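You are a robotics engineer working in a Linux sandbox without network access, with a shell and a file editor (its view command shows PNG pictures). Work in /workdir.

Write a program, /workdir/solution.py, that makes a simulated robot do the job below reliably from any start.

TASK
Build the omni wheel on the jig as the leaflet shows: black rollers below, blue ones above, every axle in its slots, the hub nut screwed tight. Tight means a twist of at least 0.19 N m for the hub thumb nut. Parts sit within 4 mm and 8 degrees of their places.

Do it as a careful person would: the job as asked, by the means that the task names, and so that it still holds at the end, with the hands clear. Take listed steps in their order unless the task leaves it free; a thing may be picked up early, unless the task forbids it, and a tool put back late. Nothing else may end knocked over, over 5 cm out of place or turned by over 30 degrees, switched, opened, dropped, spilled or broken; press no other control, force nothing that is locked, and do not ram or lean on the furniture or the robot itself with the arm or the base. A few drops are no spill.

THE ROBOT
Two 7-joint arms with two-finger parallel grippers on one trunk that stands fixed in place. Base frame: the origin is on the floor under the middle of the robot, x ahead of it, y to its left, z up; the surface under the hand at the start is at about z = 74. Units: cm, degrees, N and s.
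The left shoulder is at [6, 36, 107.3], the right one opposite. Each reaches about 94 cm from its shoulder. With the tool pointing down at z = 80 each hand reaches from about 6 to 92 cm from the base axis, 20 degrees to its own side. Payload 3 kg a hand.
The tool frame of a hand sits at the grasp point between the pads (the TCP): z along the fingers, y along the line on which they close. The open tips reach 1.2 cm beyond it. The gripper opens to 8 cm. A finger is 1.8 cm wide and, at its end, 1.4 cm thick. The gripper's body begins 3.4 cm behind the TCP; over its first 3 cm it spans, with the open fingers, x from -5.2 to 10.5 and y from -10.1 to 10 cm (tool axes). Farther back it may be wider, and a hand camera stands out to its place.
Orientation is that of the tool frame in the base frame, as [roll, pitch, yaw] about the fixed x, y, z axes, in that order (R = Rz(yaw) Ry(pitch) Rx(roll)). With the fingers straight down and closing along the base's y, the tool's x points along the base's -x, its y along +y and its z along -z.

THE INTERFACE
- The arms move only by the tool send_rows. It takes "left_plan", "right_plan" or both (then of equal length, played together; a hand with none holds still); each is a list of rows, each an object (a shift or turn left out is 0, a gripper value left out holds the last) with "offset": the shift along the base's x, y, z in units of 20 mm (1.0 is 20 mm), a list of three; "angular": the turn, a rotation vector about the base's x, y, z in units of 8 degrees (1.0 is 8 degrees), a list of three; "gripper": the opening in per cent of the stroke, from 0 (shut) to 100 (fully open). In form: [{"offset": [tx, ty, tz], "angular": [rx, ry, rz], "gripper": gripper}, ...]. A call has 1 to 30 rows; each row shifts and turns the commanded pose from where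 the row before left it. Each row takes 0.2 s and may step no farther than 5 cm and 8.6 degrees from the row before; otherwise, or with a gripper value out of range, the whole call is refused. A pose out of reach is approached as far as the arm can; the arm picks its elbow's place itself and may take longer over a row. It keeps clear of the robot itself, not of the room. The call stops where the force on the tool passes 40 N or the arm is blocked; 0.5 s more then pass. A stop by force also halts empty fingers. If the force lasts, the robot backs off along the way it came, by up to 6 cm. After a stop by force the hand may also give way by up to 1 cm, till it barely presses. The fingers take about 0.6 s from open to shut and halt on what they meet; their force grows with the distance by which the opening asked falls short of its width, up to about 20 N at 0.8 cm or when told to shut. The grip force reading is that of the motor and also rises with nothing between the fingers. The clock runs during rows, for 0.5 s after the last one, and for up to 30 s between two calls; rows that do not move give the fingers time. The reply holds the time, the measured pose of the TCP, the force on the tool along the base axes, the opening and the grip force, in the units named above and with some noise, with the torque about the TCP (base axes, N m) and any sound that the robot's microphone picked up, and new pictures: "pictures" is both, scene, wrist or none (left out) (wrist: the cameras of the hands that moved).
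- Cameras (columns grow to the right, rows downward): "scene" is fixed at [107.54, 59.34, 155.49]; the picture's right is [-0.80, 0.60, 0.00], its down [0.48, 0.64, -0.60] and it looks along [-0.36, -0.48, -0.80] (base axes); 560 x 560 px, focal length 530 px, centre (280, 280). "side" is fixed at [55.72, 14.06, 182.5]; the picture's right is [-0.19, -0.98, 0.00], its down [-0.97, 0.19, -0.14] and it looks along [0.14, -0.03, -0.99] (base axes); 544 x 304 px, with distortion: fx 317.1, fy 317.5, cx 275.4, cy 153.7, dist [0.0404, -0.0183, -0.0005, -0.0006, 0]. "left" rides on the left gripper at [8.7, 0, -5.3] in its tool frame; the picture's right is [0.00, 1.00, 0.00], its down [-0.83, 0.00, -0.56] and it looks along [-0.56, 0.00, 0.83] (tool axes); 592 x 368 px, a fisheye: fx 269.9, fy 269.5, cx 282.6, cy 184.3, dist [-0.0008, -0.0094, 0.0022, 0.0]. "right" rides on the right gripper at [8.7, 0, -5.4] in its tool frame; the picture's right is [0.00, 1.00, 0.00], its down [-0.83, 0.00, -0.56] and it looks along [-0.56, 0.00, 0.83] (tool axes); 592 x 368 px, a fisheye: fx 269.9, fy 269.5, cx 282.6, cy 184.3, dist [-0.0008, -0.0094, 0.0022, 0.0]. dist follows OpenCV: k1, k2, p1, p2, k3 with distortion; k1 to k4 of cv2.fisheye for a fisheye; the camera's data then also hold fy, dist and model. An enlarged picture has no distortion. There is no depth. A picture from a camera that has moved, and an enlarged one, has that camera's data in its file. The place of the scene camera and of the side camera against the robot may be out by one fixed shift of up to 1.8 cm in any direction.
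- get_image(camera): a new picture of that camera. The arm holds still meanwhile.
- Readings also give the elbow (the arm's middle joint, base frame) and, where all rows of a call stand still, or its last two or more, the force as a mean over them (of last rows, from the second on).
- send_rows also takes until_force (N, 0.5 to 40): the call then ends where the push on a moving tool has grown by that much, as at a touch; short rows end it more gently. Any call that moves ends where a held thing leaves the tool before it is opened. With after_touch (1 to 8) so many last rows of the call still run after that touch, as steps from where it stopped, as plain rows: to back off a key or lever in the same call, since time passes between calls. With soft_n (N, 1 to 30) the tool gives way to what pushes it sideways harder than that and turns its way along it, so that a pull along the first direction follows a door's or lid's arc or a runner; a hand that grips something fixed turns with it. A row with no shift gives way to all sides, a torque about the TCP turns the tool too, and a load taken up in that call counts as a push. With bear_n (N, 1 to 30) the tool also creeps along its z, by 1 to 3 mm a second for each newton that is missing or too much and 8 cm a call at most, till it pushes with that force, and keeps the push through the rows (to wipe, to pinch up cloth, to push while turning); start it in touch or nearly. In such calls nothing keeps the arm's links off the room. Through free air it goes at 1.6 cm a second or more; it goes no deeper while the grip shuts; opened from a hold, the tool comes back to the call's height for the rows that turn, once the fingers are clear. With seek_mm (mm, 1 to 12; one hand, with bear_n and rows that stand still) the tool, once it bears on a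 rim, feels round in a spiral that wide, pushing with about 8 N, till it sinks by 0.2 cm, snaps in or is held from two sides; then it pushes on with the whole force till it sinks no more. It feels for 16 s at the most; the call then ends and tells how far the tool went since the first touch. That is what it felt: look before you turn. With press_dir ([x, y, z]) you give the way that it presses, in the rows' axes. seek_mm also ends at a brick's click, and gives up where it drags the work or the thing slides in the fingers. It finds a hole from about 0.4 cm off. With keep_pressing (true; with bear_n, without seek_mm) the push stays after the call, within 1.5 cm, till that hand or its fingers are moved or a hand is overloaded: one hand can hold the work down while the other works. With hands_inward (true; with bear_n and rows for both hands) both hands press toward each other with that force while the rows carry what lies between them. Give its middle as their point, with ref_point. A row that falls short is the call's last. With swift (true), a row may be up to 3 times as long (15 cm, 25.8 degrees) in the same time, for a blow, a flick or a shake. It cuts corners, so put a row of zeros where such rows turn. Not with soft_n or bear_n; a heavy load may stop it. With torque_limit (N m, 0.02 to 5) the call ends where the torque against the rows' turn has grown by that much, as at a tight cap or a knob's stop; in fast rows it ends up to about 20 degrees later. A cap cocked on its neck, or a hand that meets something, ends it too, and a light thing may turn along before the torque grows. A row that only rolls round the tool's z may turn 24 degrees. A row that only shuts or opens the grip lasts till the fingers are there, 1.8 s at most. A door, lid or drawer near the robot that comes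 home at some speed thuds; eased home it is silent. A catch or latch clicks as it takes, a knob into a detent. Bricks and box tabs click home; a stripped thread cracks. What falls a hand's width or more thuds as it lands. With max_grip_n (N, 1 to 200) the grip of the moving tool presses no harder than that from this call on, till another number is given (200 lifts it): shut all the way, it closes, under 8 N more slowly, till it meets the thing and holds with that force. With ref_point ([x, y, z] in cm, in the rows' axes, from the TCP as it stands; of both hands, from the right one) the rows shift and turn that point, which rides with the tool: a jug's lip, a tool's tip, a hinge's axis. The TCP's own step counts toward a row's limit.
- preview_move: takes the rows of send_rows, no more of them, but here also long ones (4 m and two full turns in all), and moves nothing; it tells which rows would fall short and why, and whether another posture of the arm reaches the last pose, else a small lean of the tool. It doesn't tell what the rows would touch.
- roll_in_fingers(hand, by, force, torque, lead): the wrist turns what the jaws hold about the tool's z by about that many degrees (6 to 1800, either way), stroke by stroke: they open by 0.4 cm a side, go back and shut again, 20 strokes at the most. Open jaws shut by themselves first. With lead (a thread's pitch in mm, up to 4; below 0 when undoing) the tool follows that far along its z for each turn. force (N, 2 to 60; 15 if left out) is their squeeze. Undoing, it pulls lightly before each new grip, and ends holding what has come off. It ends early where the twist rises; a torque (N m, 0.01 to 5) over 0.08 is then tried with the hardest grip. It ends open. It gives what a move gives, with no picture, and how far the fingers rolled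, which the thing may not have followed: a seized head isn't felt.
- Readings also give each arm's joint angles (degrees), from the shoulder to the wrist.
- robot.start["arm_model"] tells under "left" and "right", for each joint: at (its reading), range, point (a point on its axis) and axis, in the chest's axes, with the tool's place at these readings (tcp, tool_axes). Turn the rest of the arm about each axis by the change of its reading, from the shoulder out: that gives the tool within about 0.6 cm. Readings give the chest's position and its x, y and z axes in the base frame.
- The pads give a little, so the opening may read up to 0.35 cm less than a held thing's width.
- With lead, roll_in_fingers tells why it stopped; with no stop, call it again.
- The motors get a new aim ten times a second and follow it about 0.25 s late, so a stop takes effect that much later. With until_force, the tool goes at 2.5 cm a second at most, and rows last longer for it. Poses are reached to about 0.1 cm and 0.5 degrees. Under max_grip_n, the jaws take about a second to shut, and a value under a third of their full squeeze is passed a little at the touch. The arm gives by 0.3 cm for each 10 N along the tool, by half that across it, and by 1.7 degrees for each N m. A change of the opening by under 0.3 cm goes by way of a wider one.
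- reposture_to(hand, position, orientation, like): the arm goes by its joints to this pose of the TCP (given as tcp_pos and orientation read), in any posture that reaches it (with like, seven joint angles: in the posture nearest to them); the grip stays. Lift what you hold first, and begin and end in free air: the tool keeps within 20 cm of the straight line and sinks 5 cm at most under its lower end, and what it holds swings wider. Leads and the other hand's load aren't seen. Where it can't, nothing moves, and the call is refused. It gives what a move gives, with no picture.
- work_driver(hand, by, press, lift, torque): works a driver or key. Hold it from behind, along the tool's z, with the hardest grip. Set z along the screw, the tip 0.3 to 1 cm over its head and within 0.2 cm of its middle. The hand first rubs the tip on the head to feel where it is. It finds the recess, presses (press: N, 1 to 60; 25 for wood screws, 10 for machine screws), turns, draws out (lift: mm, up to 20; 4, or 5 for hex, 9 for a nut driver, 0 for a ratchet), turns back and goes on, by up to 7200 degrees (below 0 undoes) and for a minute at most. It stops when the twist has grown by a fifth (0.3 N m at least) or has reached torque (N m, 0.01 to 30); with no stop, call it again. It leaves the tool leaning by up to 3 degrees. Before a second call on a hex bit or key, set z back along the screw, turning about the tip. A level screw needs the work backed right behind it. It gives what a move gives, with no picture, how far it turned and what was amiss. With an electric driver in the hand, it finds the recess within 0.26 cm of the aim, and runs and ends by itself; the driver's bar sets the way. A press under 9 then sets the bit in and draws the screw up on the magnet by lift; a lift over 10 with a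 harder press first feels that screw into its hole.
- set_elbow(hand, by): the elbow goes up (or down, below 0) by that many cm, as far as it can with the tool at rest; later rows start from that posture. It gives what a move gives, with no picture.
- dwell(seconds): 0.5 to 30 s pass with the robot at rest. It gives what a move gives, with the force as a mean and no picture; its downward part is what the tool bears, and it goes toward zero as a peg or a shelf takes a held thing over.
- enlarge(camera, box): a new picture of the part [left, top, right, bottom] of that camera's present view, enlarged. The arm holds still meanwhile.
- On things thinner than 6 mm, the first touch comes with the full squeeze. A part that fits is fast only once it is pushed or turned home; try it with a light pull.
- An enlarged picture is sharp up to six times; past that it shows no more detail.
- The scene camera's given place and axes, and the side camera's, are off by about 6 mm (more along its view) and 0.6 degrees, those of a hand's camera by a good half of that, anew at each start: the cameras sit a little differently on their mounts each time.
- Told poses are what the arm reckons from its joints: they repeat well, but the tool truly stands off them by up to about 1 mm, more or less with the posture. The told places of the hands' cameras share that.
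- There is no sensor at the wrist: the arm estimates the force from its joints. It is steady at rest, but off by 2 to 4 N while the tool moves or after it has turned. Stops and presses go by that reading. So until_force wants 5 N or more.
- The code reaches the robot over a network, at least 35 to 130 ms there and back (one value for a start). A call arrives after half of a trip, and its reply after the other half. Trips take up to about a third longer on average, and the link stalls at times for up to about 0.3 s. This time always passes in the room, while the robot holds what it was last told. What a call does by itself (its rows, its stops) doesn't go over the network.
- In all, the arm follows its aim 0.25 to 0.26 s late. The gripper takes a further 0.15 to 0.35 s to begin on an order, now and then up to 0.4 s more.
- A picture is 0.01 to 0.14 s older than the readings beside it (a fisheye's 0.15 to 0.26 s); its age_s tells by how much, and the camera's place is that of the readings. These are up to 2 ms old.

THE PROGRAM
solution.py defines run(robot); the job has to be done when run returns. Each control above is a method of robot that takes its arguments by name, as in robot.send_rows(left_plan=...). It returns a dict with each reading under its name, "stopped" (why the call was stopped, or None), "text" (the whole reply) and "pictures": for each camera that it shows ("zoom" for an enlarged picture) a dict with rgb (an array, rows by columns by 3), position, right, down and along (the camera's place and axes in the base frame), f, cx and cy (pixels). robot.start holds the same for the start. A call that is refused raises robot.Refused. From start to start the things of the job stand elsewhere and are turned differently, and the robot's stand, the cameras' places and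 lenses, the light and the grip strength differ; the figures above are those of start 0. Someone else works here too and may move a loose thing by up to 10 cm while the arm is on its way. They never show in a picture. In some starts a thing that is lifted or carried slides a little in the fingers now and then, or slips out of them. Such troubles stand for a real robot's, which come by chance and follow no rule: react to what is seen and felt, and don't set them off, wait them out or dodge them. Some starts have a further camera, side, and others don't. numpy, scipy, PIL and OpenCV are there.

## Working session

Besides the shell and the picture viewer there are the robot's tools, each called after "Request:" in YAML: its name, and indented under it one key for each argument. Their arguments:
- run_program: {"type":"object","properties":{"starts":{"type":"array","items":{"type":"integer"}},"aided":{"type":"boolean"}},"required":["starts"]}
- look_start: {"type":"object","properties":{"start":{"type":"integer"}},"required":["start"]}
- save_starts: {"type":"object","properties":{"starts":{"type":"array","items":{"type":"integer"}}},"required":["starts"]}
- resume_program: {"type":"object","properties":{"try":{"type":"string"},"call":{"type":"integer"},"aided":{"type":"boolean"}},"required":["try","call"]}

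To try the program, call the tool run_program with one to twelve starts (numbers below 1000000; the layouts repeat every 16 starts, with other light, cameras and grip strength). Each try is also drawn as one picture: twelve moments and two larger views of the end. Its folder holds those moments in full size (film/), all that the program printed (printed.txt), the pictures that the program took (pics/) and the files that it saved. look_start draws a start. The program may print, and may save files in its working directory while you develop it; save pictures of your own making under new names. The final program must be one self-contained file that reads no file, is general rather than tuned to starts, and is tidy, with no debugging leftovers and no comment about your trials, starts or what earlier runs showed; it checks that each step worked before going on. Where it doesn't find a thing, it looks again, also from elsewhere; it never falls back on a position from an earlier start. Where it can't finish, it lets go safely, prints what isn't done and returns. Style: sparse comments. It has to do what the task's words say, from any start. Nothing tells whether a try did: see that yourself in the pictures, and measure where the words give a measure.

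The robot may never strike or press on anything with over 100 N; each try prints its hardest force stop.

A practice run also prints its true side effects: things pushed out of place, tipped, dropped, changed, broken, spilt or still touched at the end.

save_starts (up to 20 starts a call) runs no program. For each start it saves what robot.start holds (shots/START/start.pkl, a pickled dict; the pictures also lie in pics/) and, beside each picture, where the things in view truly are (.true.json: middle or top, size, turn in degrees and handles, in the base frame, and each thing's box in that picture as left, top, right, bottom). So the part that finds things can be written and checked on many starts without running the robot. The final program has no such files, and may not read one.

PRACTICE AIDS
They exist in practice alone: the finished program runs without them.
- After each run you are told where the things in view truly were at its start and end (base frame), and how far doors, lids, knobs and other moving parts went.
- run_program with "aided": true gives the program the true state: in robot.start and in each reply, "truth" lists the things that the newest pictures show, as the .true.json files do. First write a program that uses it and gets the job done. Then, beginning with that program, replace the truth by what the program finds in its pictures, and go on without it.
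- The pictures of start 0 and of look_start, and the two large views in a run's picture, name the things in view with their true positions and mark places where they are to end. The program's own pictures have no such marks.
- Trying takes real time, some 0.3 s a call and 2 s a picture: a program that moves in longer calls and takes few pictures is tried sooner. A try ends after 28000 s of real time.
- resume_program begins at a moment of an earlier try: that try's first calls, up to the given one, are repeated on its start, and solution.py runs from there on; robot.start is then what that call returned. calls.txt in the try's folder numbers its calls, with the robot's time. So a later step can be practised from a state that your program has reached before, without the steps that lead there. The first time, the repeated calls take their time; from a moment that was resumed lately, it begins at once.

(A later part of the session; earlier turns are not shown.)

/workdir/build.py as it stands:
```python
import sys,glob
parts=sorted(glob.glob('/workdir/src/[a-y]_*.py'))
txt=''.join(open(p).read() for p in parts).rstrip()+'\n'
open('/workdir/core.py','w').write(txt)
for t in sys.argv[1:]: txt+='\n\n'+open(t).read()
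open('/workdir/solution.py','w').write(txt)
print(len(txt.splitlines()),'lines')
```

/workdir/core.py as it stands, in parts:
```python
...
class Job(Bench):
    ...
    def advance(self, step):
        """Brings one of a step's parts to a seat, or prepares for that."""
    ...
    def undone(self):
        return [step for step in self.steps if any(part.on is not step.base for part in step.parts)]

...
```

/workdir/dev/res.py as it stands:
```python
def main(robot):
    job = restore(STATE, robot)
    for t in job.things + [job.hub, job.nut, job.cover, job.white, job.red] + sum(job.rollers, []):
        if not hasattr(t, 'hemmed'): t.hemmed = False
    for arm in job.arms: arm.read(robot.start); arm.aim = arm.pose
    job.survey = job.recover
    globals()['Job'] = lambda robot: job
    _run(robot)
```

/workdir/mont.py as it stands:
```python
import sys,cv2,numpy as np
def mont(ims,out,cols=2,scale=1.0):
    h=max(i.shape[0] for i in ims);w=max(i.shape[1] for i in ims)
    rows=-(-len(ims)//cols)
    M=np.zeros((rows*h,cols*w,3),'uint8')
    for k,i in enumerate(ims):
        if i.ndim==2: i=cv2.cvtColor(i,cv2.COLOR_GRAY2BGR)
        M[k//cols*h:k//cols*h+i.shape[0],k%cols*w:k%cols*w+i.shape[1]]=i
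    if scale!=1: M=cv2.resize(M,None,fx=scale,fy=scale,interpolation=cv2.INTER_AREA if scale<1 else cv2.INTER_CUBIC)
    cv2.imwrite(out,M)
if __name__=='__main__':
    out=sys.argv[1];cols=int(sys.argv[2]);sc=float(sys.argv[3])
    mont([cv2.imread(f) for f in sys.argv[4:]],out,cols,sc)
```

Request:
run_program:
  starts: [520019]

```text
start 520019: the program ran to its end; ended at 156 s after 63 calls; force stops 0; side effects: none; picture: runs/028_start520019/film.png
truly, at the start (base frame, cm): wheel hub middle [94.0, -42.3, 78.3], turned 25.0 degrees; red spoke plate middle [78.8, 8.1, 74.7], turned -34.0 degrees; white spoke plate middle [80.1, -23.5, 75.2], turned 54.0 degrees; yellow cover plate middle [75.6, 27.4, 74.7], turned -90.0 degrees; black roller middle [62.0, 21.5, 75.6], turned -90.0 degrees; black roller middle [62.0, 16.9, 75.6], turned -90.0 degrees; black roller middle [62.0, 12.3, 75.6], turned -90.0 degrees; black roller middle [62.0, 7.7, 75.6], turned -90.0 degrees; black roller middle [62.0, 3.1, 75.6], turned -90.0 degrees; black roller middle [62.0, -1.5, 75.6], turned -90.0 degrees; blue roller middle [62.0, -10.5, 75.6], turned -90.0 degrees; blue roller middle [62.0, -15.1, 75.6], turned -90.0 degrees; blue roller middle [62.0, -19.7, 75.6], turned -90.0 degrees; blue roller middle [62.0, -24.3, 75.6], turned -90.0 degrees; blue roller middle [62.0, -28.9, 75.6], turned -90.0 degrees; blue roller middle [62.0, -33.5, 75.6], turned -90.0 degrees
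truly, at the end (base frame, cm): wheel hub middle [78.0, -6.1, 79.7], turned -90.0 degrees; red spoke plate middle [78.8, 8.1, 74.7], turned -34.0 degrees; white spoke plate middle [80.1, -23.5, 75.2], turned 54.0 degrees; yellow cover plate middle [75.6, 27.4, 74.7], turned -90.0 degrees; black roller middle [62.0, 21.5, 75.6], turned -90.0 degrees; black roller middle [62.0, 16.9, 75.6], turned -90.0 degrees; black roller middle [62.0, 12.3, 75.6], turned -90.0 degrees; black roller middle [62.0, 7.7, 75.6], turned -90.0 degrees; black roller middle [62.0, 3.1, 75.6], turned -90.0 degrees; black roller middle [62.0, -1.5, 75.6], turned -90.0 degrees; blue roller middle [62.0, -10.5, 75.6], turned -90.0 degrees; blue roller middle [62.0, -15.1, 75.6], turned -90.0 degrees; blue roller middle [62.0, -19.7, 75.6], turned -90.0 degrees; blue roller middle [62.0, -24.3, 75.6], turned -90.0 degrees; blue roller middle [62.0, -28.9, 75.6], turned -90.0 degrees; blue roller middle [62.0, -33.5, 75.6], turned -90.0 degrees
The wheel is built and its nut is tight.
```

```bash
cd /workdir && sed -n '54,200p' runs/028_start520019/log.txt | cut -c1-220
```

```text
  32   90.1 plan None None cpu 0.01
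  32   90.1 RELAY
  32   90.1 STOPOVER hub ('right', np.float64(8.68), 2.4, array([ 93.9, -42.4,  81.4,  -3.1, -29.8, 133.2]), array([ 68. ,  -6. ,  81.4, -30. ,   0. ,  19.2]))
  32   90.1    route right [ 91.9 -42.2  84.9  -3.1 -29.8 133.1] h 87.51 cpu 0.07
  33  100.7      follow right 28 4 {} err [-0.05 -0.05  0.01] [-0.11 -0.19  0.21] w 3.99 F [ 0.7  0.  -3. ] T [ 0.33 -0.54 -0.13] j3 33.8
  34  100.7    locate 14 hub match 0.97 moved [-0.    0.08  0.04] [0.07 0.04 0.63] at [ 93.93 -42.32  74.04   0.08   0.03  24.66]
  35  102.5      follow right 5 None {} err [-0.03  0.03 -0.  ] [-0.07 -0.04  0.14] w 3.99 F [-0.3 -2.  -2.5] T [ 0.3  -0.38 -0.21] j3 34.2
  36  104.3      follow right 6 None {'until_force': 12} err [-0.04 -0.03 -0.09] [-0.07 -0.04  0.14] w 3.99 F [-0.3  1.5  0. ] T [-0.14 -0.24  0.08] j3 34.9
  37  105.5      follow right 1 0 {} err [-0.04 -0.05 -0.08] [-0.16 -0.03  0.09] w 2.37 F [-0.2  0.3  1. ] T [-0.06 -0.14  0.17] j3 34.8
  38  107.6      follow right 7 None {} err [-0.03  0.03 -0.1 ] [-0.07 -0.04  0.14] w 2.37 F [0.1 2.  0.2] T [-0.07 -0.12  0.09] j3 34.9
  38  107.6    route right [ 68.   -6.   84.3 -30.    0.1  19.3] h 85.34 cpu 0.16
  39  113.1      follow right 24 None {} err [ 0.04  0.02 -0.05] [0.15 0.02 0.01] w 2.37 F [ 1.   2.7 -1.4] T [-0.13  0.    0.15] j3 22.3
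  40  113.1    held 15 hub match 0.96 moved [-0.02  0.04  0.03] [ 0.92 -0.6  -0.31] at [ 68.02  -5.92  77.     1.27   0.03 -60.29]
  41  115.7      follow right 8 None {'until_force': 8} err [0.05 0.01 0.14] [ 0.36  0.02 -0.25] w 2.37 F [-0.1 -1.1  3.5] T [-0.1  -0.01 -0.05] j3 21.2
  42  116.9      follow right 1 4 {} err [0.05 0.06 0.04] [-0.05  0.36 -0.26] w 3.99 F [-0.3 -0.5  2.6] T [ 0.13  0.08 -0.12] j3 21.1
  43  119.1      follow right 8 None {} err [0.11 0.08 0.03] [-0.05  0.36 -0.26] w 3.99 F [ 0.2 -0.9  1.8] T [ 0.12 -0.01 -0.16] j3 21.5
  43  119.1 SNAP 43
  43  119.1 plan hub ('right', np.float64(0.09), array([68. , -6. , 80. ,  0. , -0. , 19.2]), array([78. , -5.9, 81.5,  0. , -0. , -8. ])) cpu 0.03
  43  119.1    route right [68.  -6.  84.   0.  -0.  19.2] h 87.0 cpu 0.01
  44  122.8      follow right 15 4 {} err [ 0.   -0.02  0.02] [-0.1 -0.3 -0.2] w 3.99 F [-0.7 -3.2  1.8] T [ 0.14 -0.09 -0.01] j3 32.9
  45  122.8    locate 16 hub match 0.9 moved [-0.01  0.04 -0.05] [0.17 0.08 0.13] at [ 67.99  -5.96  73.97   0.11   0.16 -59.87]
  46  124.6      follow right 5 None {} err [-0.02 -0.02 -0.06] [0.03 0.12 0.17] w 3.99 F [-2.9 -0.8  1.3] T [ 0.03 -0.2   0.01] j3 32.5
  47  126.4      follow right 6 None {'until_force': 12} err [ 0.   -0.01  0.  ] [0.03 0.12 0.17] w 3.99 F [ 1.1 -0.4  0.3] T [0.05 0.2  0.07] j3 31.0
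  48  127.6      follow right 1 0 {} err [ 0.01 -0.02  0.03] [0.03 0.02 0.17] w 2.39 F [ 0.8 -1.2  0.8] T [0.12 0.13 0.06] j3 31.0
  49  129.6      follow right 7 None {} err [-0.03  0.02  0.  ] [0.03 0.12 0.17] w 2.39 F [ 1.5 -1.4 -0.3] T [ 0.02  0.22 -0.03] j3 32.0
  49  129.6    route right [78.  -6.  85.3  0.   0.  -7.9] h 85.33 cpu 0.04
  50  132.7      follow right 12 None {} err [-0.    0.    0.02] [-0.18 -0.26  0.1 ] w 2.39 F [ 2.  -0.7  0.2] T [ 0.03  0.21 -0.03] j3 24.9
  51  132.7    locate 17 jig match 0.78 moved [-0.11  0.03 -0.07] [0.08 0.08 0.05] at [ 77.88  -5.92  73.93   0.13  -0.12 179.67]
  51  132.7    held 17 hub match 0.92 moved [-0.1   0.05  0.02] [ 0.25  0.02 -0.4 ] at [ 77.91  -5.91  79.34   0.24  -0.14 -90.67]
  52  134.7      follow right 6 None {} err [-0.01 -0.02  0.01] [ 0.06 -0.24 -0.35] w 2.39 F [1.4 0.  0.7] T [-0.17  0.06  0.02] j3 24.5
  53  134.7    locate 18 jig match 0.73 moved [ 0.01 -0.03 -0.07] [ 0.03  0.01 -0.04] at [ 77.89  -5.95  73.93   0.01  -0.05 179.63]
  53  134.7    held 18 hub match 0.91 moved [-0.01 -0.04 -0.  ] [0.08 0.03 0.35] at [ 77.88  -5.97  77.64   0.28  -0.05 -90.33]
  54  136.1      follow right 2 None {} err [ 0.02 -0.03 -0.05] [ 0.14 -0.21  0.04] w 2.39 F [1.2 1.5 0.9] T [-0.27  0.04  0.02] j3 24.3
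  55  138.1      follow right 7 None {'until_force': 14} err [ 0.07 -0.01  0.12] [-0.1   0.16  0.04] w 2.39 F [-2.4 -2.4  0.3] T [ 0.3  -0.11  0.17] j3 23.7
  56  138.1    locate 19 jig match 0.74 moved [ 0.01  0.03 -0.07] [ 0.08 -0.04 -0.01] at [ 77.9   -5.92  73.93  -0.06  -0.13 179.62]
  56  138.1    held 19 hub match 0.87 moved [-0.01  0.    0.01] [ 0.04 -0.14 -0.01] at [ 77.94  -5.97  75.41  -0.07  -0.03 -90.34]
  56  138.1 RESULT hub [ 0.06 -0.02  0.15]
  57  139.5      follow right 1 4 {} err [ 0.05 -0.02  0.01] [-0.1   0.16  0.04] w 3.99 F [-0.3 -1.4 -0.8] T [0.22 0.07 0.11] j3 23.7
  58  141.7      follow right 8 None {} err [ 0.   -0.02  0.01] [-0.1   0.16  0.04] w 3.99 F [ 0.8 -2.  -0.2] T [ 0.19  0.25 -0.1 ] j3 24.3
  59  141.7    locate 20 jig match 0.77 moved [-0.02  0.   -0.11] [ 0.03 -0.02 -0.01] at [ 77.88  -5.92  73.89  -0.04  -0.04 179.62]
  59  141.7    locate 20 hub match 0.87 moved [ 0.03 -0.05  0.  ] [ 0.35 -0.12 -0.11] at [ 77.91  -5.97  75.4    0.42   0.18 -90.49]
  59  141.7 SITS put hub [0.06 0.   0.38]
  59  141.7 FINISH
  60  144.0      follow right 7 None {} err [ 0.   -0.02 -0.03] [-0.06  0.1   0.02] w 3.99 F [ 0.2 -1.5 -2.2] T [ 0.37  0.22 -0.09] j3 24.6
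  60  144.0    route right [ 61.  -62.  100.    0.   -0.  -19.7] h 100.0 cpu 0.08
  61  149.9      follow right 26 None {} err [0.07 0.04 0.07] [0.1 0.3 0.2] w 3.99 F [ 1.  -0.9 -0.2] T [0.16 0.53 0.01] j3 10.9
  62  152.9      follow left 12 None {} err [-0.03  0.04 -0.09] [0.  0.  0.1] w 8.0 F [0.7 1.3 0.1] T [ 0.01  0.16 -0.18] j3 22.6
  63  155.9      follow right 12 None {} err [0.   0.01 0.  ] [-0.  -0.2 -0.1] w 3.99 F [ 1.2  1.1 -0.5] T [-0.07  0.46 -0.02] j3 24.0
```

View /workdir/runs/028_start520019/film.png

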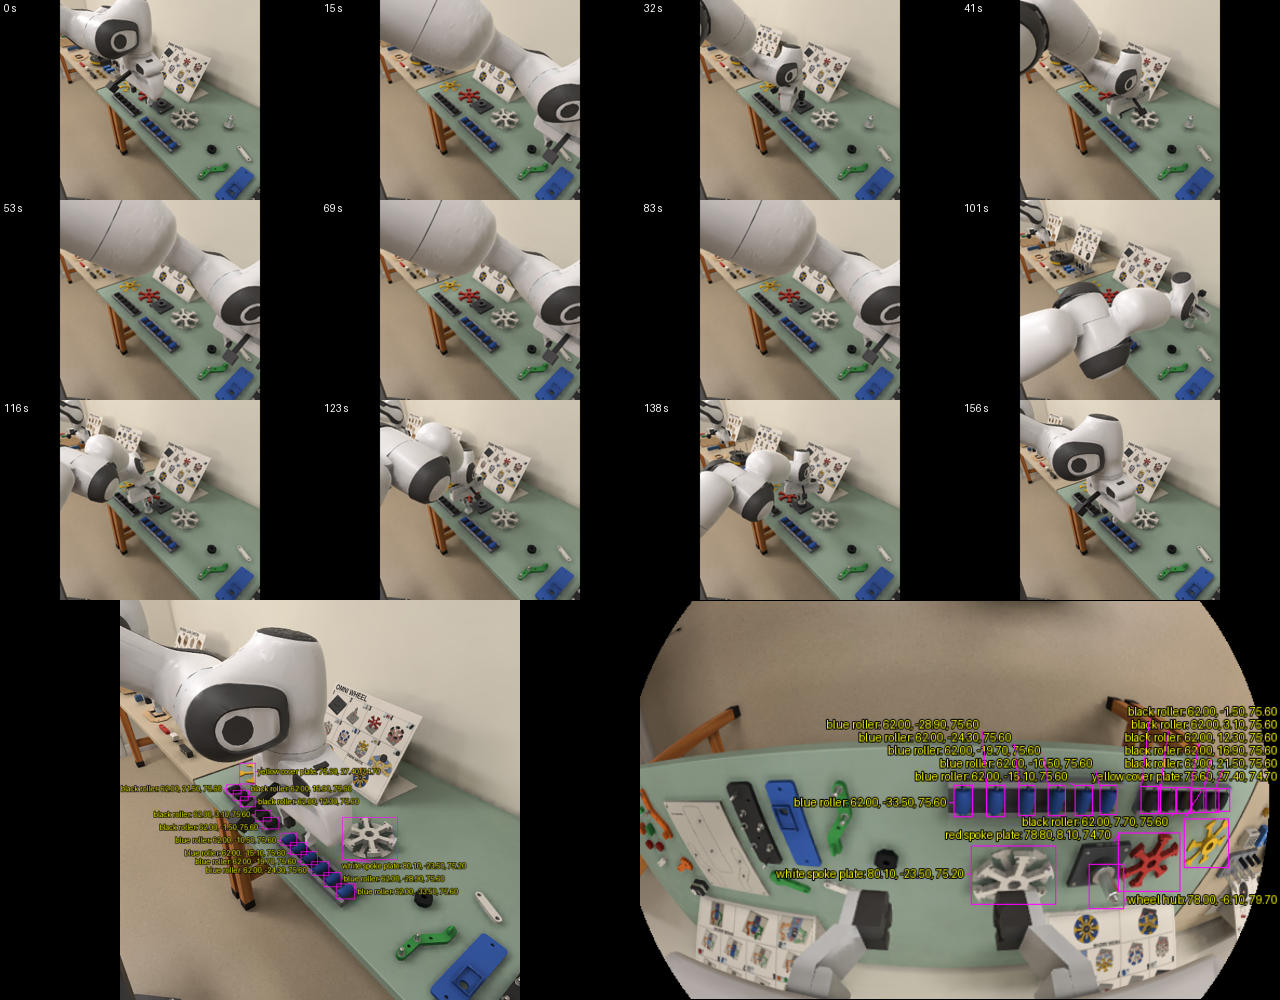

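```bash
cd /workdir && cat > t2.py <<'E'
STATE='/workdir/runs/027_start520019/state_34.pkl'
def _short(job):
    while job.undone()[0] is job.steps[0]: job.advance(job.steps[0])
Job.assemble = _short
E
python3 build.py dev/log.py dev/res.py t2.py
```

```text
1708 lines
```

Request:
resume_program:
  try: "027_start520019"
  call: 34

```text
start 520019: the program ran to its end; ended at 385 s after 76 calls; force stops 0; side effects: none; picture: runs/029_start520019/film.png
truly, at the start (base frame, cm): wheel hub middle [94.0, -42.3, 78.3], turned 25.0 degrees; red spoke plate middle [78.8, 8.1, 74.7], turned -34.0 degrees; white spoke plate middle [80.1, -23.5, 75.2], turned 54.0 degrees; yellow cover plate middle [75.6, 27.4, 74.7], turned -90.0 degrees; black roller middle [62.0, 21.5, 75.6], turned -90.0 degrees; black roller middle [62.0, 16.9, 75.6], turned -90.0 degrees; black roller middle [62.0, 12.3, 75.6], turned -90.0 degrees; black roller middle [62.0, 7.7, 75.6], turned -90.0 degrees; black roller middle [62.0, 3.1, 75.6], turned -90.0 degrees; black roller middle [62.0, -1.5, 75.6], turned -90.0 degrees; blue roller middle [62.0, -10.5, 75.6], turned -90.0 degrees; blue roller middle [62.0, -15.1, 75.6], turned -90.0 degrees; blue roller middle [62.0, -19.7, 75.6], turned -90.0 degrees; blue roller middle [62.0, -24.3, 75.6], turned -90.0 degrees; blue roller middle [62.0, -28.9, 75.6], turned -90.0 degrees; blue roller middle [62.0, -33.5, 75.6], turned -90.0 degrees
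truly, at the end (base frame, cm): wheel hub middle [78.0, -6.0, 79.7], turned 90.0 degrees; red spoke plate middle [78.8, 8.1, 74.7], turned -34.0 degrees; white spoke plate middle [80.1, -23.5, 75.2], turned 54.0 degrees; yellow cover plate middle [75.6, 27.4, 74.7], turned -90.0 degrees; black roller middle [62.0, 21.5, 75.6], turned -90.0 degrees; black roller middle [62.0, 16.9, 75.6], turned -90.0 degrees; black roller middle [62.0, 12.3, 75.6], turned -90.0 degrees; black roller middle [62.0, 7.7, 75.6], turned -90.0 degrees; black roller middle [62.0, 3.1, 75.6], turned -90.0 degrees; black roller middle [62.0, -1.5, 75.6], turned -90.0 degrees; blue roller middle [62.0, -10.5, 75.6], turned -90.0 degrees; blue roller middle [62.0, -15.1, 75.6], turned -90.0 degrees; blue roller middle [62.0, -19.7, 75.6], turned -90.0 degrees; blue roller middle [62.0, -24.3, 75.6], turned -90.0 degrees; blue roller middle [62.0, -28.9, 75.6], turned -90.0 degrees; blue roller middle [62.0, -33.5, 75.6], turned -90.0 degrees
The wheel is built and its nut is tight.
```

```bash
cd /workdir && cut -c1-200 runs/029_start520019/log.txt | head -80; ls runs/029_start520019/*.jpg
```

```text
  34    0.0 SNAP 34
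  34    0.0 RECOVER
  35  100.5      follow right 7 None {} err [0.04 0.05 0.07] [-0. -0.  0.] w 3.99 F [ 1.3 -0.3 -3.8] T [ 0.34 -0.49 -0.25] j3 35.8
  35  100.5    route right [ 86.  -37.2  92.1  -0.   -0.  -98.4] h 92.06 cpu 0.1
  37  110.7      follow right 37 8 {} err [ 0.01 -0.21 -0.02] [-0.28  0.04  0.08] w 8.0 F [0.1 2.3 2.2] T [-0.2   0.28  0.01] j3 8.1
  38  110.7    route right [ 85.3 -46.5  92.1   0.   -0.    8.4] h 92.06 cpu 0.04
  39  115.2      follow right 18 8 {} err [-0.03 -0.03  0.03] [-0.14 -0.14  0.18] w 8.0 F [0.6 1.5 0.4] T [-0.01 -0.03 -0.19] j3 18.8
  40  115.2 FIND [1, 2] hub  0.08 edge 0.14 col 0.67 [ 95.59 -46.25  74.11   8.47  17.09  13.54] cpu 10.64
  40  115.2 FIND [1, 2] hub lying 0.19 edge 0.28 col 0.75 [ 95.84 -46.39  74.26  -1.29  -0.72 -83.45] cpu 7.17
  40  115.2    route right [ 61.  -62.  100.    0.   -0.  -19.7] h 100.01 cpu 0.03
  41  137.5      follow right 18 None {} err [-0.04  0.05  0.  ] [-0.1 -0.2 -0. ] w 8.0 F [2.1 1.6 0.4] T [-0.15  0.12  0.04] j3 16.1
  41  137.5    route left [ 62.  36. 100.   0.  -0.  45.] h 100.0 cpu 0.03
  42  140.7      follow left 13 8 {} err [-0.03  0.02  0.03] [ 0.  -0.2  0.1] w 8.0 F [ 0.8  0.4 -0.7] T [ 0.14  0.07 -0.11] j3 18.4
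  43  140.7    route left [ 62.   10.  100.    0.   -0.   69.9] h 100.02 cpu 0.04
  44  144.1      follow left 13 8 {} err [-0.02 -0.05  0.01] [ 0.   0.1 -0.4] w 8.0 F [0.1 1.4 0.5] T [ 0.05  0.14 -0.1 ] j3 30.4
  45  144.1    route left [ 61.   62.  100.    0.   -0.   19.7] h 100.01 cpu 0.07
  46  148.9      follow left 20 None {} err [-0.09  0.   -0.03] [ 0.1  0.3 -0.2] w 8.0 F [ 2.6  1.2 -0.7] T [ 0.17  0.13 -0.15] j3 12.0
  46  148.9    route right [ 62. -36. 100.   0.  -0. -45.] h 100.0 cpu 0.03
  47  152.1      follow right 13 8 {} err [0.01 0.03 0.01] [ 0.1  0.1 -0.2] w 8.0 F [ 0.5  1.6 -0.3] T [-0.09  0.07  0.01] j3 24.8
  48  152.1    route right [ 62.  -10.  100.    0.   -0.  -69.9] h 100.01 cpu 0.04
  49  155.6      follow right 13 8 {} err [ 0.07  0.04 -0.05] [-0.1  0.2  0. ] w 8.0 F [ 1.2 -0.1 -0.7] T [ 0.09  0.13 -0.16] j3 34.5
  50  155.6 FIND [3, 4, 5, 6] hub  0.54 edge 0.54 col 1.0 [ 89.61   8.87  75.86  -8.44  35.82 -31.99] cpu 69.19
  50  155.6 FIND [3, 4, 5, 6] hub lying 0.32 edge 0.37 col 0.85 [ 81.92 -27.69  73.35 -10.32 -13.11 -70.77] cpu 33.49
  50  155.6    route right [ 61.  -62.  100.    0.   -0.  -19.7] h 100.0 cpu 0.05
  51  190.2      follow right 20 None {} err [-0.03 -0.04  0.  ] [ 0.2 -0.2  0.3] w 8.0 F [-0.7  0.8 -1.8] T [-0.05  0.13  0.09] j3 16.6
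  51  190.2    route left [81.7 10.1 91.   0.  -0.  96.4] h 99.98 cpu 0.06
  52  195.9      follow left 25 8 {} err [ 0.03 -0.06 -0.02] [0.08 0.05 0.06] w 8.0 F [ 2.4 -0.1 -0.9] T [ 0.17  0.23 -0.07] j3 12.5
  53  195.9    route left [82.8 13.7 91.  -0.  -0.  -6.4] h 90.98 cpu 0.03
  54  200.3      follow left 18 8 {} err [ 0.01 -0.07 -0.05] [ 0.13 -0.05  0.36] w 8.0 F [-1.7  0.8  2.7] T [ 0.18 -0.15 -0.06] j3 22.4
  55  200.3 SETTLE [7, 8] hub  0.3 edge 0.3 col 0.99 [ 90.93   8.18  76.4  -11.02  50.3  -29.44] cpu 2.62
  55  200.3    route left [ 61.   62.  100.    0.   -0.   19.7] h 100.01 cpu 0.05
  56  208.8      follow left 25 None {} err [ 0.03 -0.01  0.08] [-0.2  0.  -0.2] w 8.0 F [ 1.  -1.8 -0.6] T [ 0.38 -0.04 -0.04] j3 15.4
  56  208.8    route right [ 85.4 -41.8  94.5  -0.   -0.  -45. ] h 100.0 cpu 0.05
  57  213.0      follow right 18 8 {} err [ 0.01 -0.05  0.02] [-0.2   0.01 -0.02] w 8.0 F [ 0.6  0.6 -0.2] T [-0.02  0.13  0.01] j3 14.7
  58  213.0    route right [ 84.8 -48.5  94.6   0.    0.   69.8] h 94.64 cpu 0.04
  59  217.7      follow right 19 8 {} err [-0.02  0.06  0.06] [-0.03  0.1  -0.02] w 8.0 F [ 0.8 -0.2 -2.7] T [ 0.16 -0.25 -0.2 ] j3 25.6
  60  217.7    route right [  85.6  -34.5   94.6   -0.     0.  -140.3] h 94.67 cpu 0.08
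  61  224.6      follow right 30 8 {} err [-0.1   0.05 -0.05] [-0.21 -0.09  0.28] w 8.0 F [0.6 2.4 1.1] T [-0.32  0.34  0.05] j3 2.1
  62  224.6 FIND [9, 10, 11] hub  0.25 edge 0.27 col 0.49 [ 79.97 -29.91  76.42  20.15   0.27  72.59] cpu 35.28
  62  224.6 FIND [9, 10, 11] hub lying 0.59 edge 0.66 col 0.85 [ 95.92 -47.82  74.06  -0.22   0.27  77.26] cpu 22.23
  62  224.6    route right [ 85.7 -44.1  87.6  -0.   -0.  -96.3] h 94.57 cpu 0.02
  63  258.1      follow right 14 8 {} err [-0.02  0.06  0.03] [-0.08 -0.05 -0.26] w 8.0 F [-0.1 -0.4  0. ] T [0.02 0.11 0.09] j3 5.4
  64  258.1    route right [ 85.2 -47.8  87.6   0.   -0.    6.3] h 87.6 cpu 0.03
  65  262.5      follow right 18 8 {} err [ 0.    0.02 -0.04] [-0.21 -0.06 -0.06] w 8.0 F [ 1.1  0.  -0.1] T [ 0.19 -0.1   0.  ] j3 20.4
  66  262.5 SETTLE [12, 13] hub  0.69 edge 0.69 col 0.76 [ 95.15 -51.41  76.81 -67.53  86.46  54.24] cpu 3.71
  66  262.5 SITS search hub [ 48.59   1.31 103.53]
  66  262.5 SNAP 66
  66  262.5 plan None None cpu 0.0
  66  262.5 RELAY
  66  262.5 STOPOVER hub None
  66  262.5 STOPOVER hub ('right', np.float64(21.23), 0.5, array([ 93.6, -48.7,  78.2, -21. , -45.9, 136.3]), array([ 78.5, -36.7,  79.1,  12.9, -10.1, -45.6]))
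  66  262.5    route right [ 90.8 -47.5  80.7 -21.  -45.9 135.8] h 87.56 cpu 0.05
  67  290.3      follow right 26 1.7 {} err [ 0.09 -0.    0.03] [ 0.06  0.02 -0.01] w 1.74 F [ 1.1  0.8 -2. ] T [ 0.15 -0.36 -0.19] j3 2.6
  68  290.3    locate 14 hub match 0.88 moved [0.06 0.03 0.11] [-0.77 -0.77  0.43] at [ 95.22 -51.38  76.92 -68.68  86.14  53.46]
  69  292.1      follow right 5 None {} err [-0.04  0.01  0.06] [-0.07 -0.05  0.12] w 1.74 F [ 1.4 -0.4 -2.7] T [ 0.11 -0.45 -0.21] j3 2.7
  70  294.0      follow right 6 None {'until_force': 12} err [ 0.02 -0.04  0.04] [-0.   -0.04  0.1 ] w 1.74 F [-0.2  0.6  0.8] T [0.06 0.1  0.07] j3 9.2
  71  295.2      follow right 1 0 {} err [ 0.02 -0.02 -0.09] [-0.01  0.06  0.1 ] w 0.55 F [-0.8  1.6 -0.1] T [ 0.13 -0.03  0.06] j3 9.2
  72  297.2      follow right 7 None {} err [-0.01  0.02 -0.01] [-0.   -0.04  0.1 ] w 0.55 F [-1.8  0.9 -2.4] T [ 0.12 -0.33 -0.04] j3 8.4
  72  297.2    route right [ 78.6 -36.7  82.   12.8 -10.1 -45.5] h 83.04 cpu 0.16
  74  305.4      follow right 34 None {} err [ 0.05 -0.04 -0.06] [-0.12 -0.21  0.17] w 0.55 F [-1.8  0.9  1.8] T [-0.25  0.21  0.14] j3 25.4
  75  305.4    held 15 hub match 0.83 moved [-0.15  0.11 -0.02] [ 0.64 -0.4   0.42] at [ 78.9  -34.23  79.71 100.76  27.1  -20.33]
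  76  308.5    STOP send_rows stopped in row 8 (right hand): the force on the tool changed by as much as was asked; the commanded pose now lies on the row's line, as far along as the tool got
  76  308.5      follow right 8 None {'until_force': 8} err [ 0.03 -0.05  0.16] [ 0.24 -0.3   0.14] w 0.55 F [-0.1  1.1  1.7] T [-0.09 -0.1  -0.03] j3 23.9
  77  310.2      follow right 1 1.7 {} err [0.   0.   0.01] [-0.  -0.  -0.1] w 1.74 F [-0.2  1.5  1.6] T [-0.12 -0.07 -0.06] j3 23.9
  78  312.4      follow right 8 None {} err [-0.06  0.03 -0.03] [ 0.  -0.  -0.1] w 1.74 F [ 0.8 -0.9  0.2] T [ 0.22  0.07 -0.07] j3 25.2
  78  312.4 SNAP 78
  78  312.4 plan None None cpu 0.03
  78  312.4 RELAY
  78  312.4 STOPOVER hub ('right', np.float64(14.13), 2.6, array([  79. ,  -40.6,   76.1,   53. ,   -0. , -131.4]), array([68.4, -6.6, 80.3, 43.3, 25. , 49.7]))
  78  312.4    route right [  79.   -43.8   78.5   53.    -0.  -128.9] h 87.0 cpu 0.04
  79  325.0      follow right 27 4.2 {} err [0.03 0.01 0.02] [ 0.4   0.18 -0.16] w 4.24 F [1.8 2.1 0.6] T [-0.43  0.46  0.19] j3 23.7
  80  325.0    locate 16 hub match 0.84 moved [ 0.11 -0.06 -0.06] [-0.39  0.48 -0.25] at [ 79.11 -34.36  76.73 100.    26.92 -22.06]
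  81  326.8      follow right 5 None {} err [0.03 0.03 0.03] [-0.    0.31  0.18] w 4.24 F [1.5 3.5 2. ] T [-0.68  0.57  0.07] j3 23.4
  82  328.6      follow right 6 None {'until_force': 12} err [ 0.06  0.03 -0.03] [0.1  0.31 0.08] w 4.24 F [0.5 1.4 0.1] T [-0.02 -0.12  0.  ] j3 23.6
  83  329.8      follow right 1 0 {} err [ 0.06 -0.01 -0.02] [0.1  0.31 0.08] w 2.73 F [0.  2.  1.3] T [-0.17 -0.15 -0.03] j3 23.6
  84  331.8      follow right 7 None {} err [ 0.06  0.02 -0.06] [ 0.29 -0.06  0.11] w 2.73 F [-0.9 -1.1 -0.4] T [ 0.09 -0.28 -0.21] j3 23.9
  84  331.8    route right [68.3 -6.6 83.3 43.4 24.7 49.4] h 84.33 cpu 0.25
  86  340.7      follow right 37 None {} err [-0.   -0.11 -0.03] [-0.25  0.02  0.07] w 2.73 F [-2.8 -3.4 -5.4] T [ 0.91 -0.6  -0.51] j3 61.6
  87  340.7    held 17 hub match 0.81 moved [-0.02 -0.09  0.01] [-1.28 -0.27 -0.45] at [ 67.97  -6.24  76.99  -0.38   2.4  179.6 ]
  88  343.2      follow right 8 None {'until_force': 8} err [ 0.06 -0.03  0.14] [-0.12 -0.08  0.13] w 2.73 F [ 0.  -0.4  2.5] T [ 0.   -0.18  0.11] j3 60.4
runs/029_start520019/o001_find.jpg
runs/029_start520019/o002_find.jpg
runs/029_start520019/o003_find.jpg
runs/029_start520019/o004_find.jpg
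runs/029_start520019/o005_find.jpg
runs/029_start520019/o006_find.jpg
runs/029_start520019/o007_settle.jpg
runs/029_start520019/o008_settle.jpg
runs/029_start520019/o009_find.jpg
runs/029_start520019/o010_find.jpg
runs/029_start520019/o011_find.jpg
runs/029_start520019/o012_settle.jpg
runs/029_start520019/o013_settle.jpg
runs/029_start520019/o014_fit.jpg
runs/029_start520019/o015_fit.jpg
runs/029_start520019/o016_fit.jpg
runs/029_start520019/o017_fit.jpg
runs/029_start520019/o018_fit.jpg
runs/029_start520019/o019_fit.jpg
runs/029_start520019/o020_fit.jpg
runs/029_start520019/o021_fit.jpg
runs/029_start520019/o022_fit.jpg
```

```bash
cd /workdir && python3 mont.py v/a.jpg 2 0.9 runs/029_start520019/o001_find.jpg runs/029_start520019/o002_find.jpg runs/029_start520019/o012_settle.jpg runs/029_start520019/o014_fit.jpg && cat src/b_vision.py; cat dl.py
```

```text
# ---------------------------------------------------------------- vision

# Bounds on log(red / green), log(blue / green) and log brightness, each less that of the table.
COLOURS = {
    "table": ((-.08, -.09, -1.2), (.055, .065, .6)),
    "red": ((.6, -.4, -2), (3, .4, 1)),
    "yellow": ((.1, -3, -1.2), (.6, -.6, 1)),
    "blue": ((-1, .4, -1.6), (-.15, 2, .5)),
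    "black": ((.03, .02, -3), (.3, .3, -.7)),
    "grey": ((.04, .05, -1.2), (.25, .25, .1)),
    "pale": ((.05, -.05, -.5), (.22, .2, 1)),
}


def table_grid(step, xs=(52, 104), ys=(-62, 66)):
    return np.mgrid[xs[0]:xs[1]:step, ys[0]:ys[1]:step, TABLE:TABLE + 1].reshape(3, -1).T


def camera_pose(picture):
    pose = rigid(picture["position"])
    pose[:3, :3] = Rotation.from_matrix(np.c_[picture["right"], picture["down"], picture["along"]]).as_matrix()
    return pose


class View:
    """An undistorted wrist picture with the pose of its camera."""

    def __init__(self, picture, arm):
        self.arm, self.tool, self.width = arm, arm.pose, arm.width
        self.told = camera_pose(picture)
        self.eye = self.told @ arm.mount
        self.focal, self.middle = picture["f"], np.array([picture["cx"], picture["cy"]]) - .5
        self.rgb = np.float32(picture["rgb"])
        self.size = np.array(self.rgb.shape[1::-1])
        self.tone = cv2.GaussianBlur(16 * np.sqrt(self.rgb + 6), (0, 0), .9)
        dx, dy = (cv2.Sobel(self.tone, -1, *order) / 8 for order in ((1, 0), (0, 1)))
        xx, yy, xy = (dx * dx).sum(2), (dy * dy).sum(2), (dx * dy).sum(2)
        self.noise = max(np.median(xx + yy), .3)
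        self.grain = np.dstack([xx - yy, 2 * xy]) / (xx + yy + 12 * self.noise)[..., None]
        light = np.log(cv2.GaussianBlur(self.rgb, (0, 0), 1.2) + 8)
        self.tints = np.dstack([light[..., 0] - light[..., 1], light[..., 2] - light[..., 1], light.mean(2)])
        self.ground = self.table_tint() if arm.ground is None else arm.ground

    def project(self, points):
        local = (points - self.eye[:3, 3]) @ self.eye[:3, :3]
        return self.middle + self.focal * local[..., :2] / np.maximum(local[..., 2:], .1)

    def scale(self, point):
        """Pixels to a cm at that point."""
        return self.focal / max((point - self.eye[:3, 3]) @ self.eye[:3, 2], 1)

    def shows(self, pixels):
        return ((pixels > 3) & (pixels < self.size - 4)).all(-1)

    def pick(self, image, pixels):
        cell = np.clip(pixels + .5, 0, self.size - 1).astype(int)
        values = image[cell[..., 1], cell[..., 0]]
        values[~self.shows(pixels)] = 0
        return values

    def table_tint(self):
        """The middle tint of the greener spots on the table."""
        pixels = self.project(table_grid(1, (58, 90), (-50, 50)))
        tints = self.pick(self.tints, pixels[self.shows(pixels)])
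        return np.median(tints[tints[:, 0] < np.percentile(tints[:, 0], 60)], 0)

    def coloured(self, colour):
        return cv2.inRange(self.tints, *(np.array(COLOURS[colour]) + self.ground)) > 0

    def painted(self, thing, others):
        """For each point on the thing's top that is in sight, whether it has the thing's colour."""
        points = apply(thing.pose, thing.shape.tops)
        points = points[self.clear(points + (0, 0, .1), [thing] + others)]
        return self.pick(self.coloured(thing.colour), self.project(points))

    def covered(self, things, grow=0):
        """The pixels that the things and the fingers take up."""
        mask = np.zeros(self.rgb.shape[:2], np.uint8)
        corners = [apply(self.tool, np.array(list(itertools.product(*box.T)))) for box in gripper_boxes(self.width)[:6]]
        for points in [thing.cloud() for thing in things] + corners:
            outline = cv2.convexHull(np.int32(np.clip(self.project(points), -3000, 3000)))
            cv2.fillConvexPoly(mask, outline, 1)
            cv2.polylines(mask, [outline], True, 1, 1 + int(2 * grow * min(self.scale(points[0]), 30)))
        return mask > 0

    def clear(self, points, things):
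        """Which points are in the picture and behind neither the gripper nor one of the things."""
        seen = self.shows(self.project(points))
        local, eye = apply(inv(self.tool), points), apply(inv(self.tool), self.eye[:3, 3])
        for low, high in gripper_boxes(self.width)[:8]:
            enter, leave = crossing(local, eye, low - .12, high + .12)
            seen &= enter >= leave
        for thing in things:
            back = inv(thing.pose)
            seen[seen] = ~thing.shape.hides(apply(back, points[seen]), apply(back, self.eye[:3, 3]))
        return seen

    def edges(self, thing, others):
        """Points and directions of the thing's edges that this view should show, in its own frame."""
        points, along, out = thing.shape.edges(apply(inv(thing.pose), self.eye[:3, 3]))
        seen = self.clear(apply(thing.pose, points + .04 * out), [thing] + [o for o in others if o is not thing])
        return points[seen], along[seen]

    def measure(self, points, along, reach):
        """For each edge point: the edge's normal in the picture, how far off a real edge lies, and its weight."""
        pixels = self.project(points)
        tangent = unit(self.project(points + .01 * along) - pixels)
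        normal = np.c_[-tangent[:, 1], tangent[:, 0]]
        steps = np.arange(-round(reach) - 2, round(reach) + 2.1, .5)
        profile = 0
        for side in (-2, 0, 2):
            line = np.float32(pixels[:, None] + normal[:, None] * steps[:, None] + tangent[:, None] * side)
            profile = profile + cv2.remap(self.tone, line, None, cv2.INTER_LINEAR, borderMode=cv2.BORDER_REPLICATE) / 3
        slope, steps = norm(profile[:, 4:] - profile[:, :-4], axis=2) / 2, steps[3:-3]
        peak = (slope[:, 1:-1] >= slope[:, :-2]) & (slope[:, 1:-1] > slope[:, 2:])
        merit = peak * np.minimum(slope[:, 1:-1], 15) ** .7 * np.exp(-(steps / reach) ** 2)
        best, rows = merit.argmax(1), np.arange(len(points))
        a, b, c = (slope[rows, best + k] for k in range(3))
        offset = steps[best] + .25 * (a - c) / np.minimum(a - 2 * b + c, -1e-6)
        return normal, offset, peak.any(1) * np.clip((b / np.sqrt(self.noise) - 1.2) / 4, 0, 1)

    def leverage(self, points, normal, frame):
        """How the points move along their normals as they shift and turn in `frame`."""
        local = apply(inv(self.eye), points)
        pull = np.c_[normal, -(normal * local[:, :2]).sum(1) / local[:, 2]] * self.focal / local[:, 2:]
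        pull = pull @ self.eye[:3, :3].T @ frame[:3, :3]
        return np.c_[pull, np.radians(np.cross(apply(inv(frame), points), pull))]

    def confirmed(self, thing, others):
        """For each edge point in sight, how far the picture bears it out."""
        points, along = self.edges(thing, others)
        if len(points) < 25:
            return np.zeros(0)
        _, offset, weight = self.measure(apply(thing.pose, points), along @ thing.pose[:3, :3].T, 4)
        slack = np.clip(.035 * self.scale(thing.centre()), .8, 2.5)
        return np.minimum(3 * weight, 1) * (abs(offset) < slack)


def edge_match(views, thing, others):
    marks = np.concatenate([view.confirmed(thing, others) for view in views])
    return marks.sum() / max(len(marks), 1)


def colour_match(views, thing, others):
    marks = np.concatenate([view.painted(thing, others) for view in views])
    return marks.sum() / max(len(marks), 5)


def seek(views, thing, others, frame, span, steps=6):
    """Moves the thing to where its edges suit best, trying shifts and turns in `frame` up to `span`."""
    pose, step, seen = inv(frame) @ thing.pose, max(*span[:3], .12 * steps) / steps, []
    ways = np.r_[span[:3], np.radians(span[3:]) * np.percentile(norm(apply(pose, thing.shape.cloud), axis=1), 70)]
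    while np.prod(2 * np.round(ways / step) + 1) > 50000:
        step *= 1.1
    for view in views:
        points, along = view.edges(thing, others)
        if len(points) >= 25:
            grain = cv2.GaussianBlur(view.grain, (0, 0), max(.45 * step * view.scale(thing.centre()), .8))
            seen.append((view, grain, apply(pose, thin(points, 220)), thin(along, 220) @ pose[:3, :3].T))
    if not seen:
        return
    tries = [np.linspace(-s, s, 2 * n + 1) if n else [0] for s, n in zip(span, np.round(ways / step).astype(int))]
    shifts, best = np.array(list(itertools.product(*tries[:3]))), (-np.inf, None)
    for turn in itertools.product(*tries[3:]):
        turned, score = frame @ rigid(turn=turn), 0
        for view, grain, points, along in seen:
            at = apply(turned, points)
            x, y = unit(view.project(at + .01 * along @ turned[:3, :3].T) - view.project(at)).T
            pixels = view.project(at + (shifts @ frame[:3, :3].T)[:, None])
            score = score + (view.pick(grain, pixels) * np.c_[y * y - x * x, -2 * x * y]).sum((1, 2))
        if score.max() > best[0]:
            best = score.max(), rigid(shifts[score.argmax()], turn)
    thing.pose = frame @ best[1] @ pose


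def fit(views, spreads, others, reaches=(.3, .2, .12, .08, .08), mount=None):
    """Fits poses to the views' edges. `spreads` gives each thing a frame and how far it may be off in it.

    With `mount`, the camera's place on the hand is fitted too and returned.
    """
    things, starts = list(spreads), [thing.pose for thing in spreads]
    sigma = [spreads[thing][1] for thing in things]
    if mount is not None:
        sigma += [(.4, .4, .4, .5, .5, .5)] + [(.04,) * 6] * len(views)
    prior = 1 / np.ravel(sigma) ** 2
    state, count, edges = np.zeros((len(sigma), 6)), len(things), {}
    for v, view in enumerate(views if mount is not None else ()):
        off = inv(view.told @ mount) @ view.eye
        state[count + 1 + v] = *off[:3, 3], *turn_of(off)
    for turn, reach in enumerate(reaches):
        hessian, gradient = np.diag(prior), -prior * state.ravel()
        for (v, view), (k, thing) in itertools.product(enumerate(views), enumerate(things)):
            if turn % 3 == 0:
                edges[v, k] = view.edges(thing, others)
            points, along = edges[v, k]
            if len(points) < 10:
                continue
            points = apply(thing.pose, points)
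            pixels = np.clip(reach * view.scale(thing.centre()), 2.5, 24)
            normal, offset, weight = view.measure(points, along @ thing.pose[:3, :3].T, pixels)
            weight = weight / (1 + (offset / (.3 * pixels)) ** 2) ** 2 / (.5 * pixels) ** 2
            rows = np.zeros((len(points), len(sigma), 6))
            rows[:, k] = view.leverage(points, normal, spreads[thing][0])
            if mount is not None:
                rows[:, count] = rows[:, count + 1 + v] = -view.leverage(points, normal, view.eye)
            rows = rows.reshape(len(points), -1)
            hessian += rows.T @ (rows * weight[:, None])
            gradient += rows.T @ (weight * offset)
        state += np.linalg.solve(hessian, gradient).reshape(-1, 6)
        moves = [rigid(x[:3], x[3:]) for x in state]
        for thing, start, move in zip(things, starts, moves):
            thing.pose = spreads[thing][0] @ move @ inv(spreads[thing][0]) @ start
        if mount is not None:
            for view, move in zip(views, moves[count + 1:]):
                view.eye = view.told @ mount @ moves[count] @ move
    return None if mount is None else mount @ moves[count]


def settle(views, thing, others):
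    """Fits a thing that may lie askew. Returns how well it then matches."""
    start, best = thing.pose, (-1, None)
    turn = min(86 / thing.shape.radius, thing.shape.period / 2)
    tilt = (0, 35) if thing.shape in (ROLLER, LYING_HUB) else (15, 15)
    flat, askew = ((1.5, 1.5, .9, 0, 0, turn), 6), ((1, 1, 1, *tilt, 0), 3)
    for searches in ((), (flat,), (askew, ((.8, .8, .5, 0, 0, turn / 2), 4)), (askew,)):
        thing.pose = start
        for span, steps in searches:
            seek(views, thing, others, thing.frame(), span, steps)
        fit(views, {thing: (thing.frame(), (1, 1, 1, 10, 10, 10))}, others)
        best = max(best, (edge_match(views, thing, others), thing.pose), key=lambda found: found[0])
        if best[0] > .75:
            break
        if searches:
            start = thing.pose
    match, thing.pose = best
    return match


class Floor:
    """What the table looks like from above: where it is bare, and what stands on it besides the parts."""
    STEP, LOW, HIGH = .5, np.array([36, -84]), np.array([128, 84])

    def __init__(self, views):
        self.shape = tuple(((self.HIGH - self.LOW) / self.STEP).astype(int))
        self.cells = table_grid(self.STEP, *zip(self.LOW, self.HIGH))
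        self.bare = self.anywhere(views, lambda view: view.coloured("table") & ~view.covered([]))
        self.wide = cv2.dilate(np.uint8(self.opened(~self.bare, 8)).reshape(self.shape), np.ones((7, 7))) > 0

    def anywhere(self, views, mask):
        seen = [view.pick(mask(view), view.project(self.cells)) for view in views]
        return self.opened(np.any(seen, 0), .5)

    def opened(self, mask, radius):
        disc = cv2.getStructuringElement(cv2.MORPH_ELLIPSE, (int(2 * radius / self.STEP) + 1,) * 2)
        return cv2.morphologyEx(np.uint8(mask).reshape(self.shape), cv2.MORPH_OPEN, disc).ravel() > 0

    def clutter(self, views, things):
        """Points for what isn't a part: low things, and the leaflet as a wall that leans back."""
        def free(view):
            return view.coloured("table") & ~view.covered([]) | view.covered(things, .8) & ~view.covered([], .8)

        taken = self.opened(~self.anywhere(views, free), .5)
        paper = self.anywhere(views, lambda view: view.coloured("pale"))
        paper = cv2.morphologyEx(np.uint8(paper).reshape(self.shape), cv2.MORPH_CLOSE, np.ones((15, 15)))
        paper = self.opened(paper.ravel() & taken & (self.cells[:, 0] > 75), 3)
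        depth = self.STEP * cv2.distanceTransform(np.uint8(paper).reshape(self.shape), cv2.DIST_L2, 3).ravel()
        sparse = (np.indices(self.shape) % 2 == 0).all(0).ravel()
        points = [self.cells[taken & sparse] + (0, 0, height) for height in (1, 2.8)]
        for height in range(4, 30, 2):
            points.append(self.cells[(depth > height / 5 - .5) & (depth <= height / 5)] + (0, 0, height))
        return np.vstack(points)

    def places(self, step):
        """A grid over the table, without what is too large to be a part."""
        grid = table_grid(step)
        return grid[~self.wide[tuple(((grid[:, :2] - self.LOW) / self.STEP).astype(int).T)]]


def perches(places, things, radius):
    """The places, and those beside a thing raised to the heights that it reaches."""
    points, found = np.vstack([thing.cloud() for thing in things]), [places]
    for height in (1.3, 2.6, 4.8, 7.3):
        gaps = cKDTree(points[points[:, 2] > TABLE + height - .6, :2]).query(places[:, :2])[0]
        found.append(places[gaps < radius] + (0, 0, height))
    return np.vstack(found)


def likely_poses(views, thing, others, places):
    """Poses at which the thing's colour fills its outline and bare table lies around it, the likeliest first."""
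    shape, maps = thing.shape, []
    for view in views:
        own, seen = view.coloured(thing.colour), ~view.covered([])
        alike = [other for other in others if view.pick(own, view.project(other.cloud())).mean() > .25]
        own = own * (1 - .5 * view.covered(alike)) * ~view.covered([other for other in alike if other.shape is shape])
        around = view.coloured("table") | view.covered(others)
        maps.append(np.float32(np.dstack([own, around & seen, seen])))

    def shares(places, points):
        votes = sum(view.pick(image, view.project(places[:, None] + points)) for view, image in zip(views, maps))
        return (votes[..., :2] / np.maximum(votes[..., 2:], 1)).mean(1)

    guesses = [spin(yaw) @ shape.rest for yaw in np.arange(0, shape.period, np.degrees(1.5 / shape.radius))]
    scores = np.zeros((len(guesses), len(places)))
    for score, guess in zip(scores, guesses):
        cloud, ways = apply(guess, shape.cloud), np.c_[circle(1, 16), np.zeros(16)]
        around = cloud[(cloud @ ways.T).argmax(0)] + 1.2 * ways
        around = np.vstack([around, (around + np.roll(around, 1, 0)) / 2])
        tops = apply(guess, thin(shape.tops, 47))
        near = np.flatnonzero(shares(places, thin(tops, 5))[:, 0] > .3)
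        score[near] = shares(places[near], tops)[:, 0] * (1 + shares(places[near], around)[:, 1])
    while scores.max() > .6:
        guess, place = np.unravel_index(scores.argmax(), scores.shape)
        scores[:, norm(places - places[place], axis=1) < max(2.2, .55 * shape.radius)] = 0
        yield rigid(places[place]) @ guesses[guess]


def find(views, thing, others, floor, fallen=False):
    """Looks for the thing wherever the views reach and leaves it at the best place. Returns how well it suits."""
    best, shape = (0, thing.pose), thing.shape
    places = floor.places(np.clip(shape.radius / 6, .5, .9))
    guesses = likely_poses(views, thing, others, perches(places, others, shape.radius) if fallen else places)
    for guess in itertools.islice(guesses, 30 if fallen else 8):
        showing = [view for view in views if view.shows(view.project(apply(guess, shape.tops))).mean() > .7]
        for group in [showing] if fallen and showing else [[view] for view in showing]:
            thing.pose = guess
            if fallen:
                settle(group, thing, others)
            else:
                turn = min(86 / shape.radius, shape.period / 2)
                seek(group, thing, others, thing.frame(), (1.7, 1.7, shape.radius / 12, 0, 0, turn))
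                fit(group, {thing: (thing.frame(), (1, 1, .5, .4, .4, 6))}, others)
            merit = edge_match(group, thing, others) * min(colour_match(group, thing, others) / .9, 1) ** 2
            best = max(best, (merit, thing.pose), key=lambda found: found[0])
        if best[0] > .6:
            break
    merit, thing.pose = best
    return merit
from dv import *
import core
def views(path):
    L=pickle.load(open(path+'/views.pkl','rb'))
    for l in L: l['picture']['rgb']=cv2.imdecode(l['picture']['rgb'],1)
    return L
def mk(l): return view(l,l['mount'],l['ground'])
SH={'red plate':RED,'white plate':WHITE,'hub':HUB,'jig':JIG,'cover':COVER,'nut':NUT,'black roller':ROLLER,'blue roller':ROLLER}
CO={'red plate':'red','white plate':'pale','hub':'pale','jig':'grey','cover':'yellow','nut':'black','black roller':'black','blue roller':'blue'}
def scene(l): return [Thing(n,SH.get(n,RACK),CO.get(n,'grey'),p) for n,p in l['things']]
```

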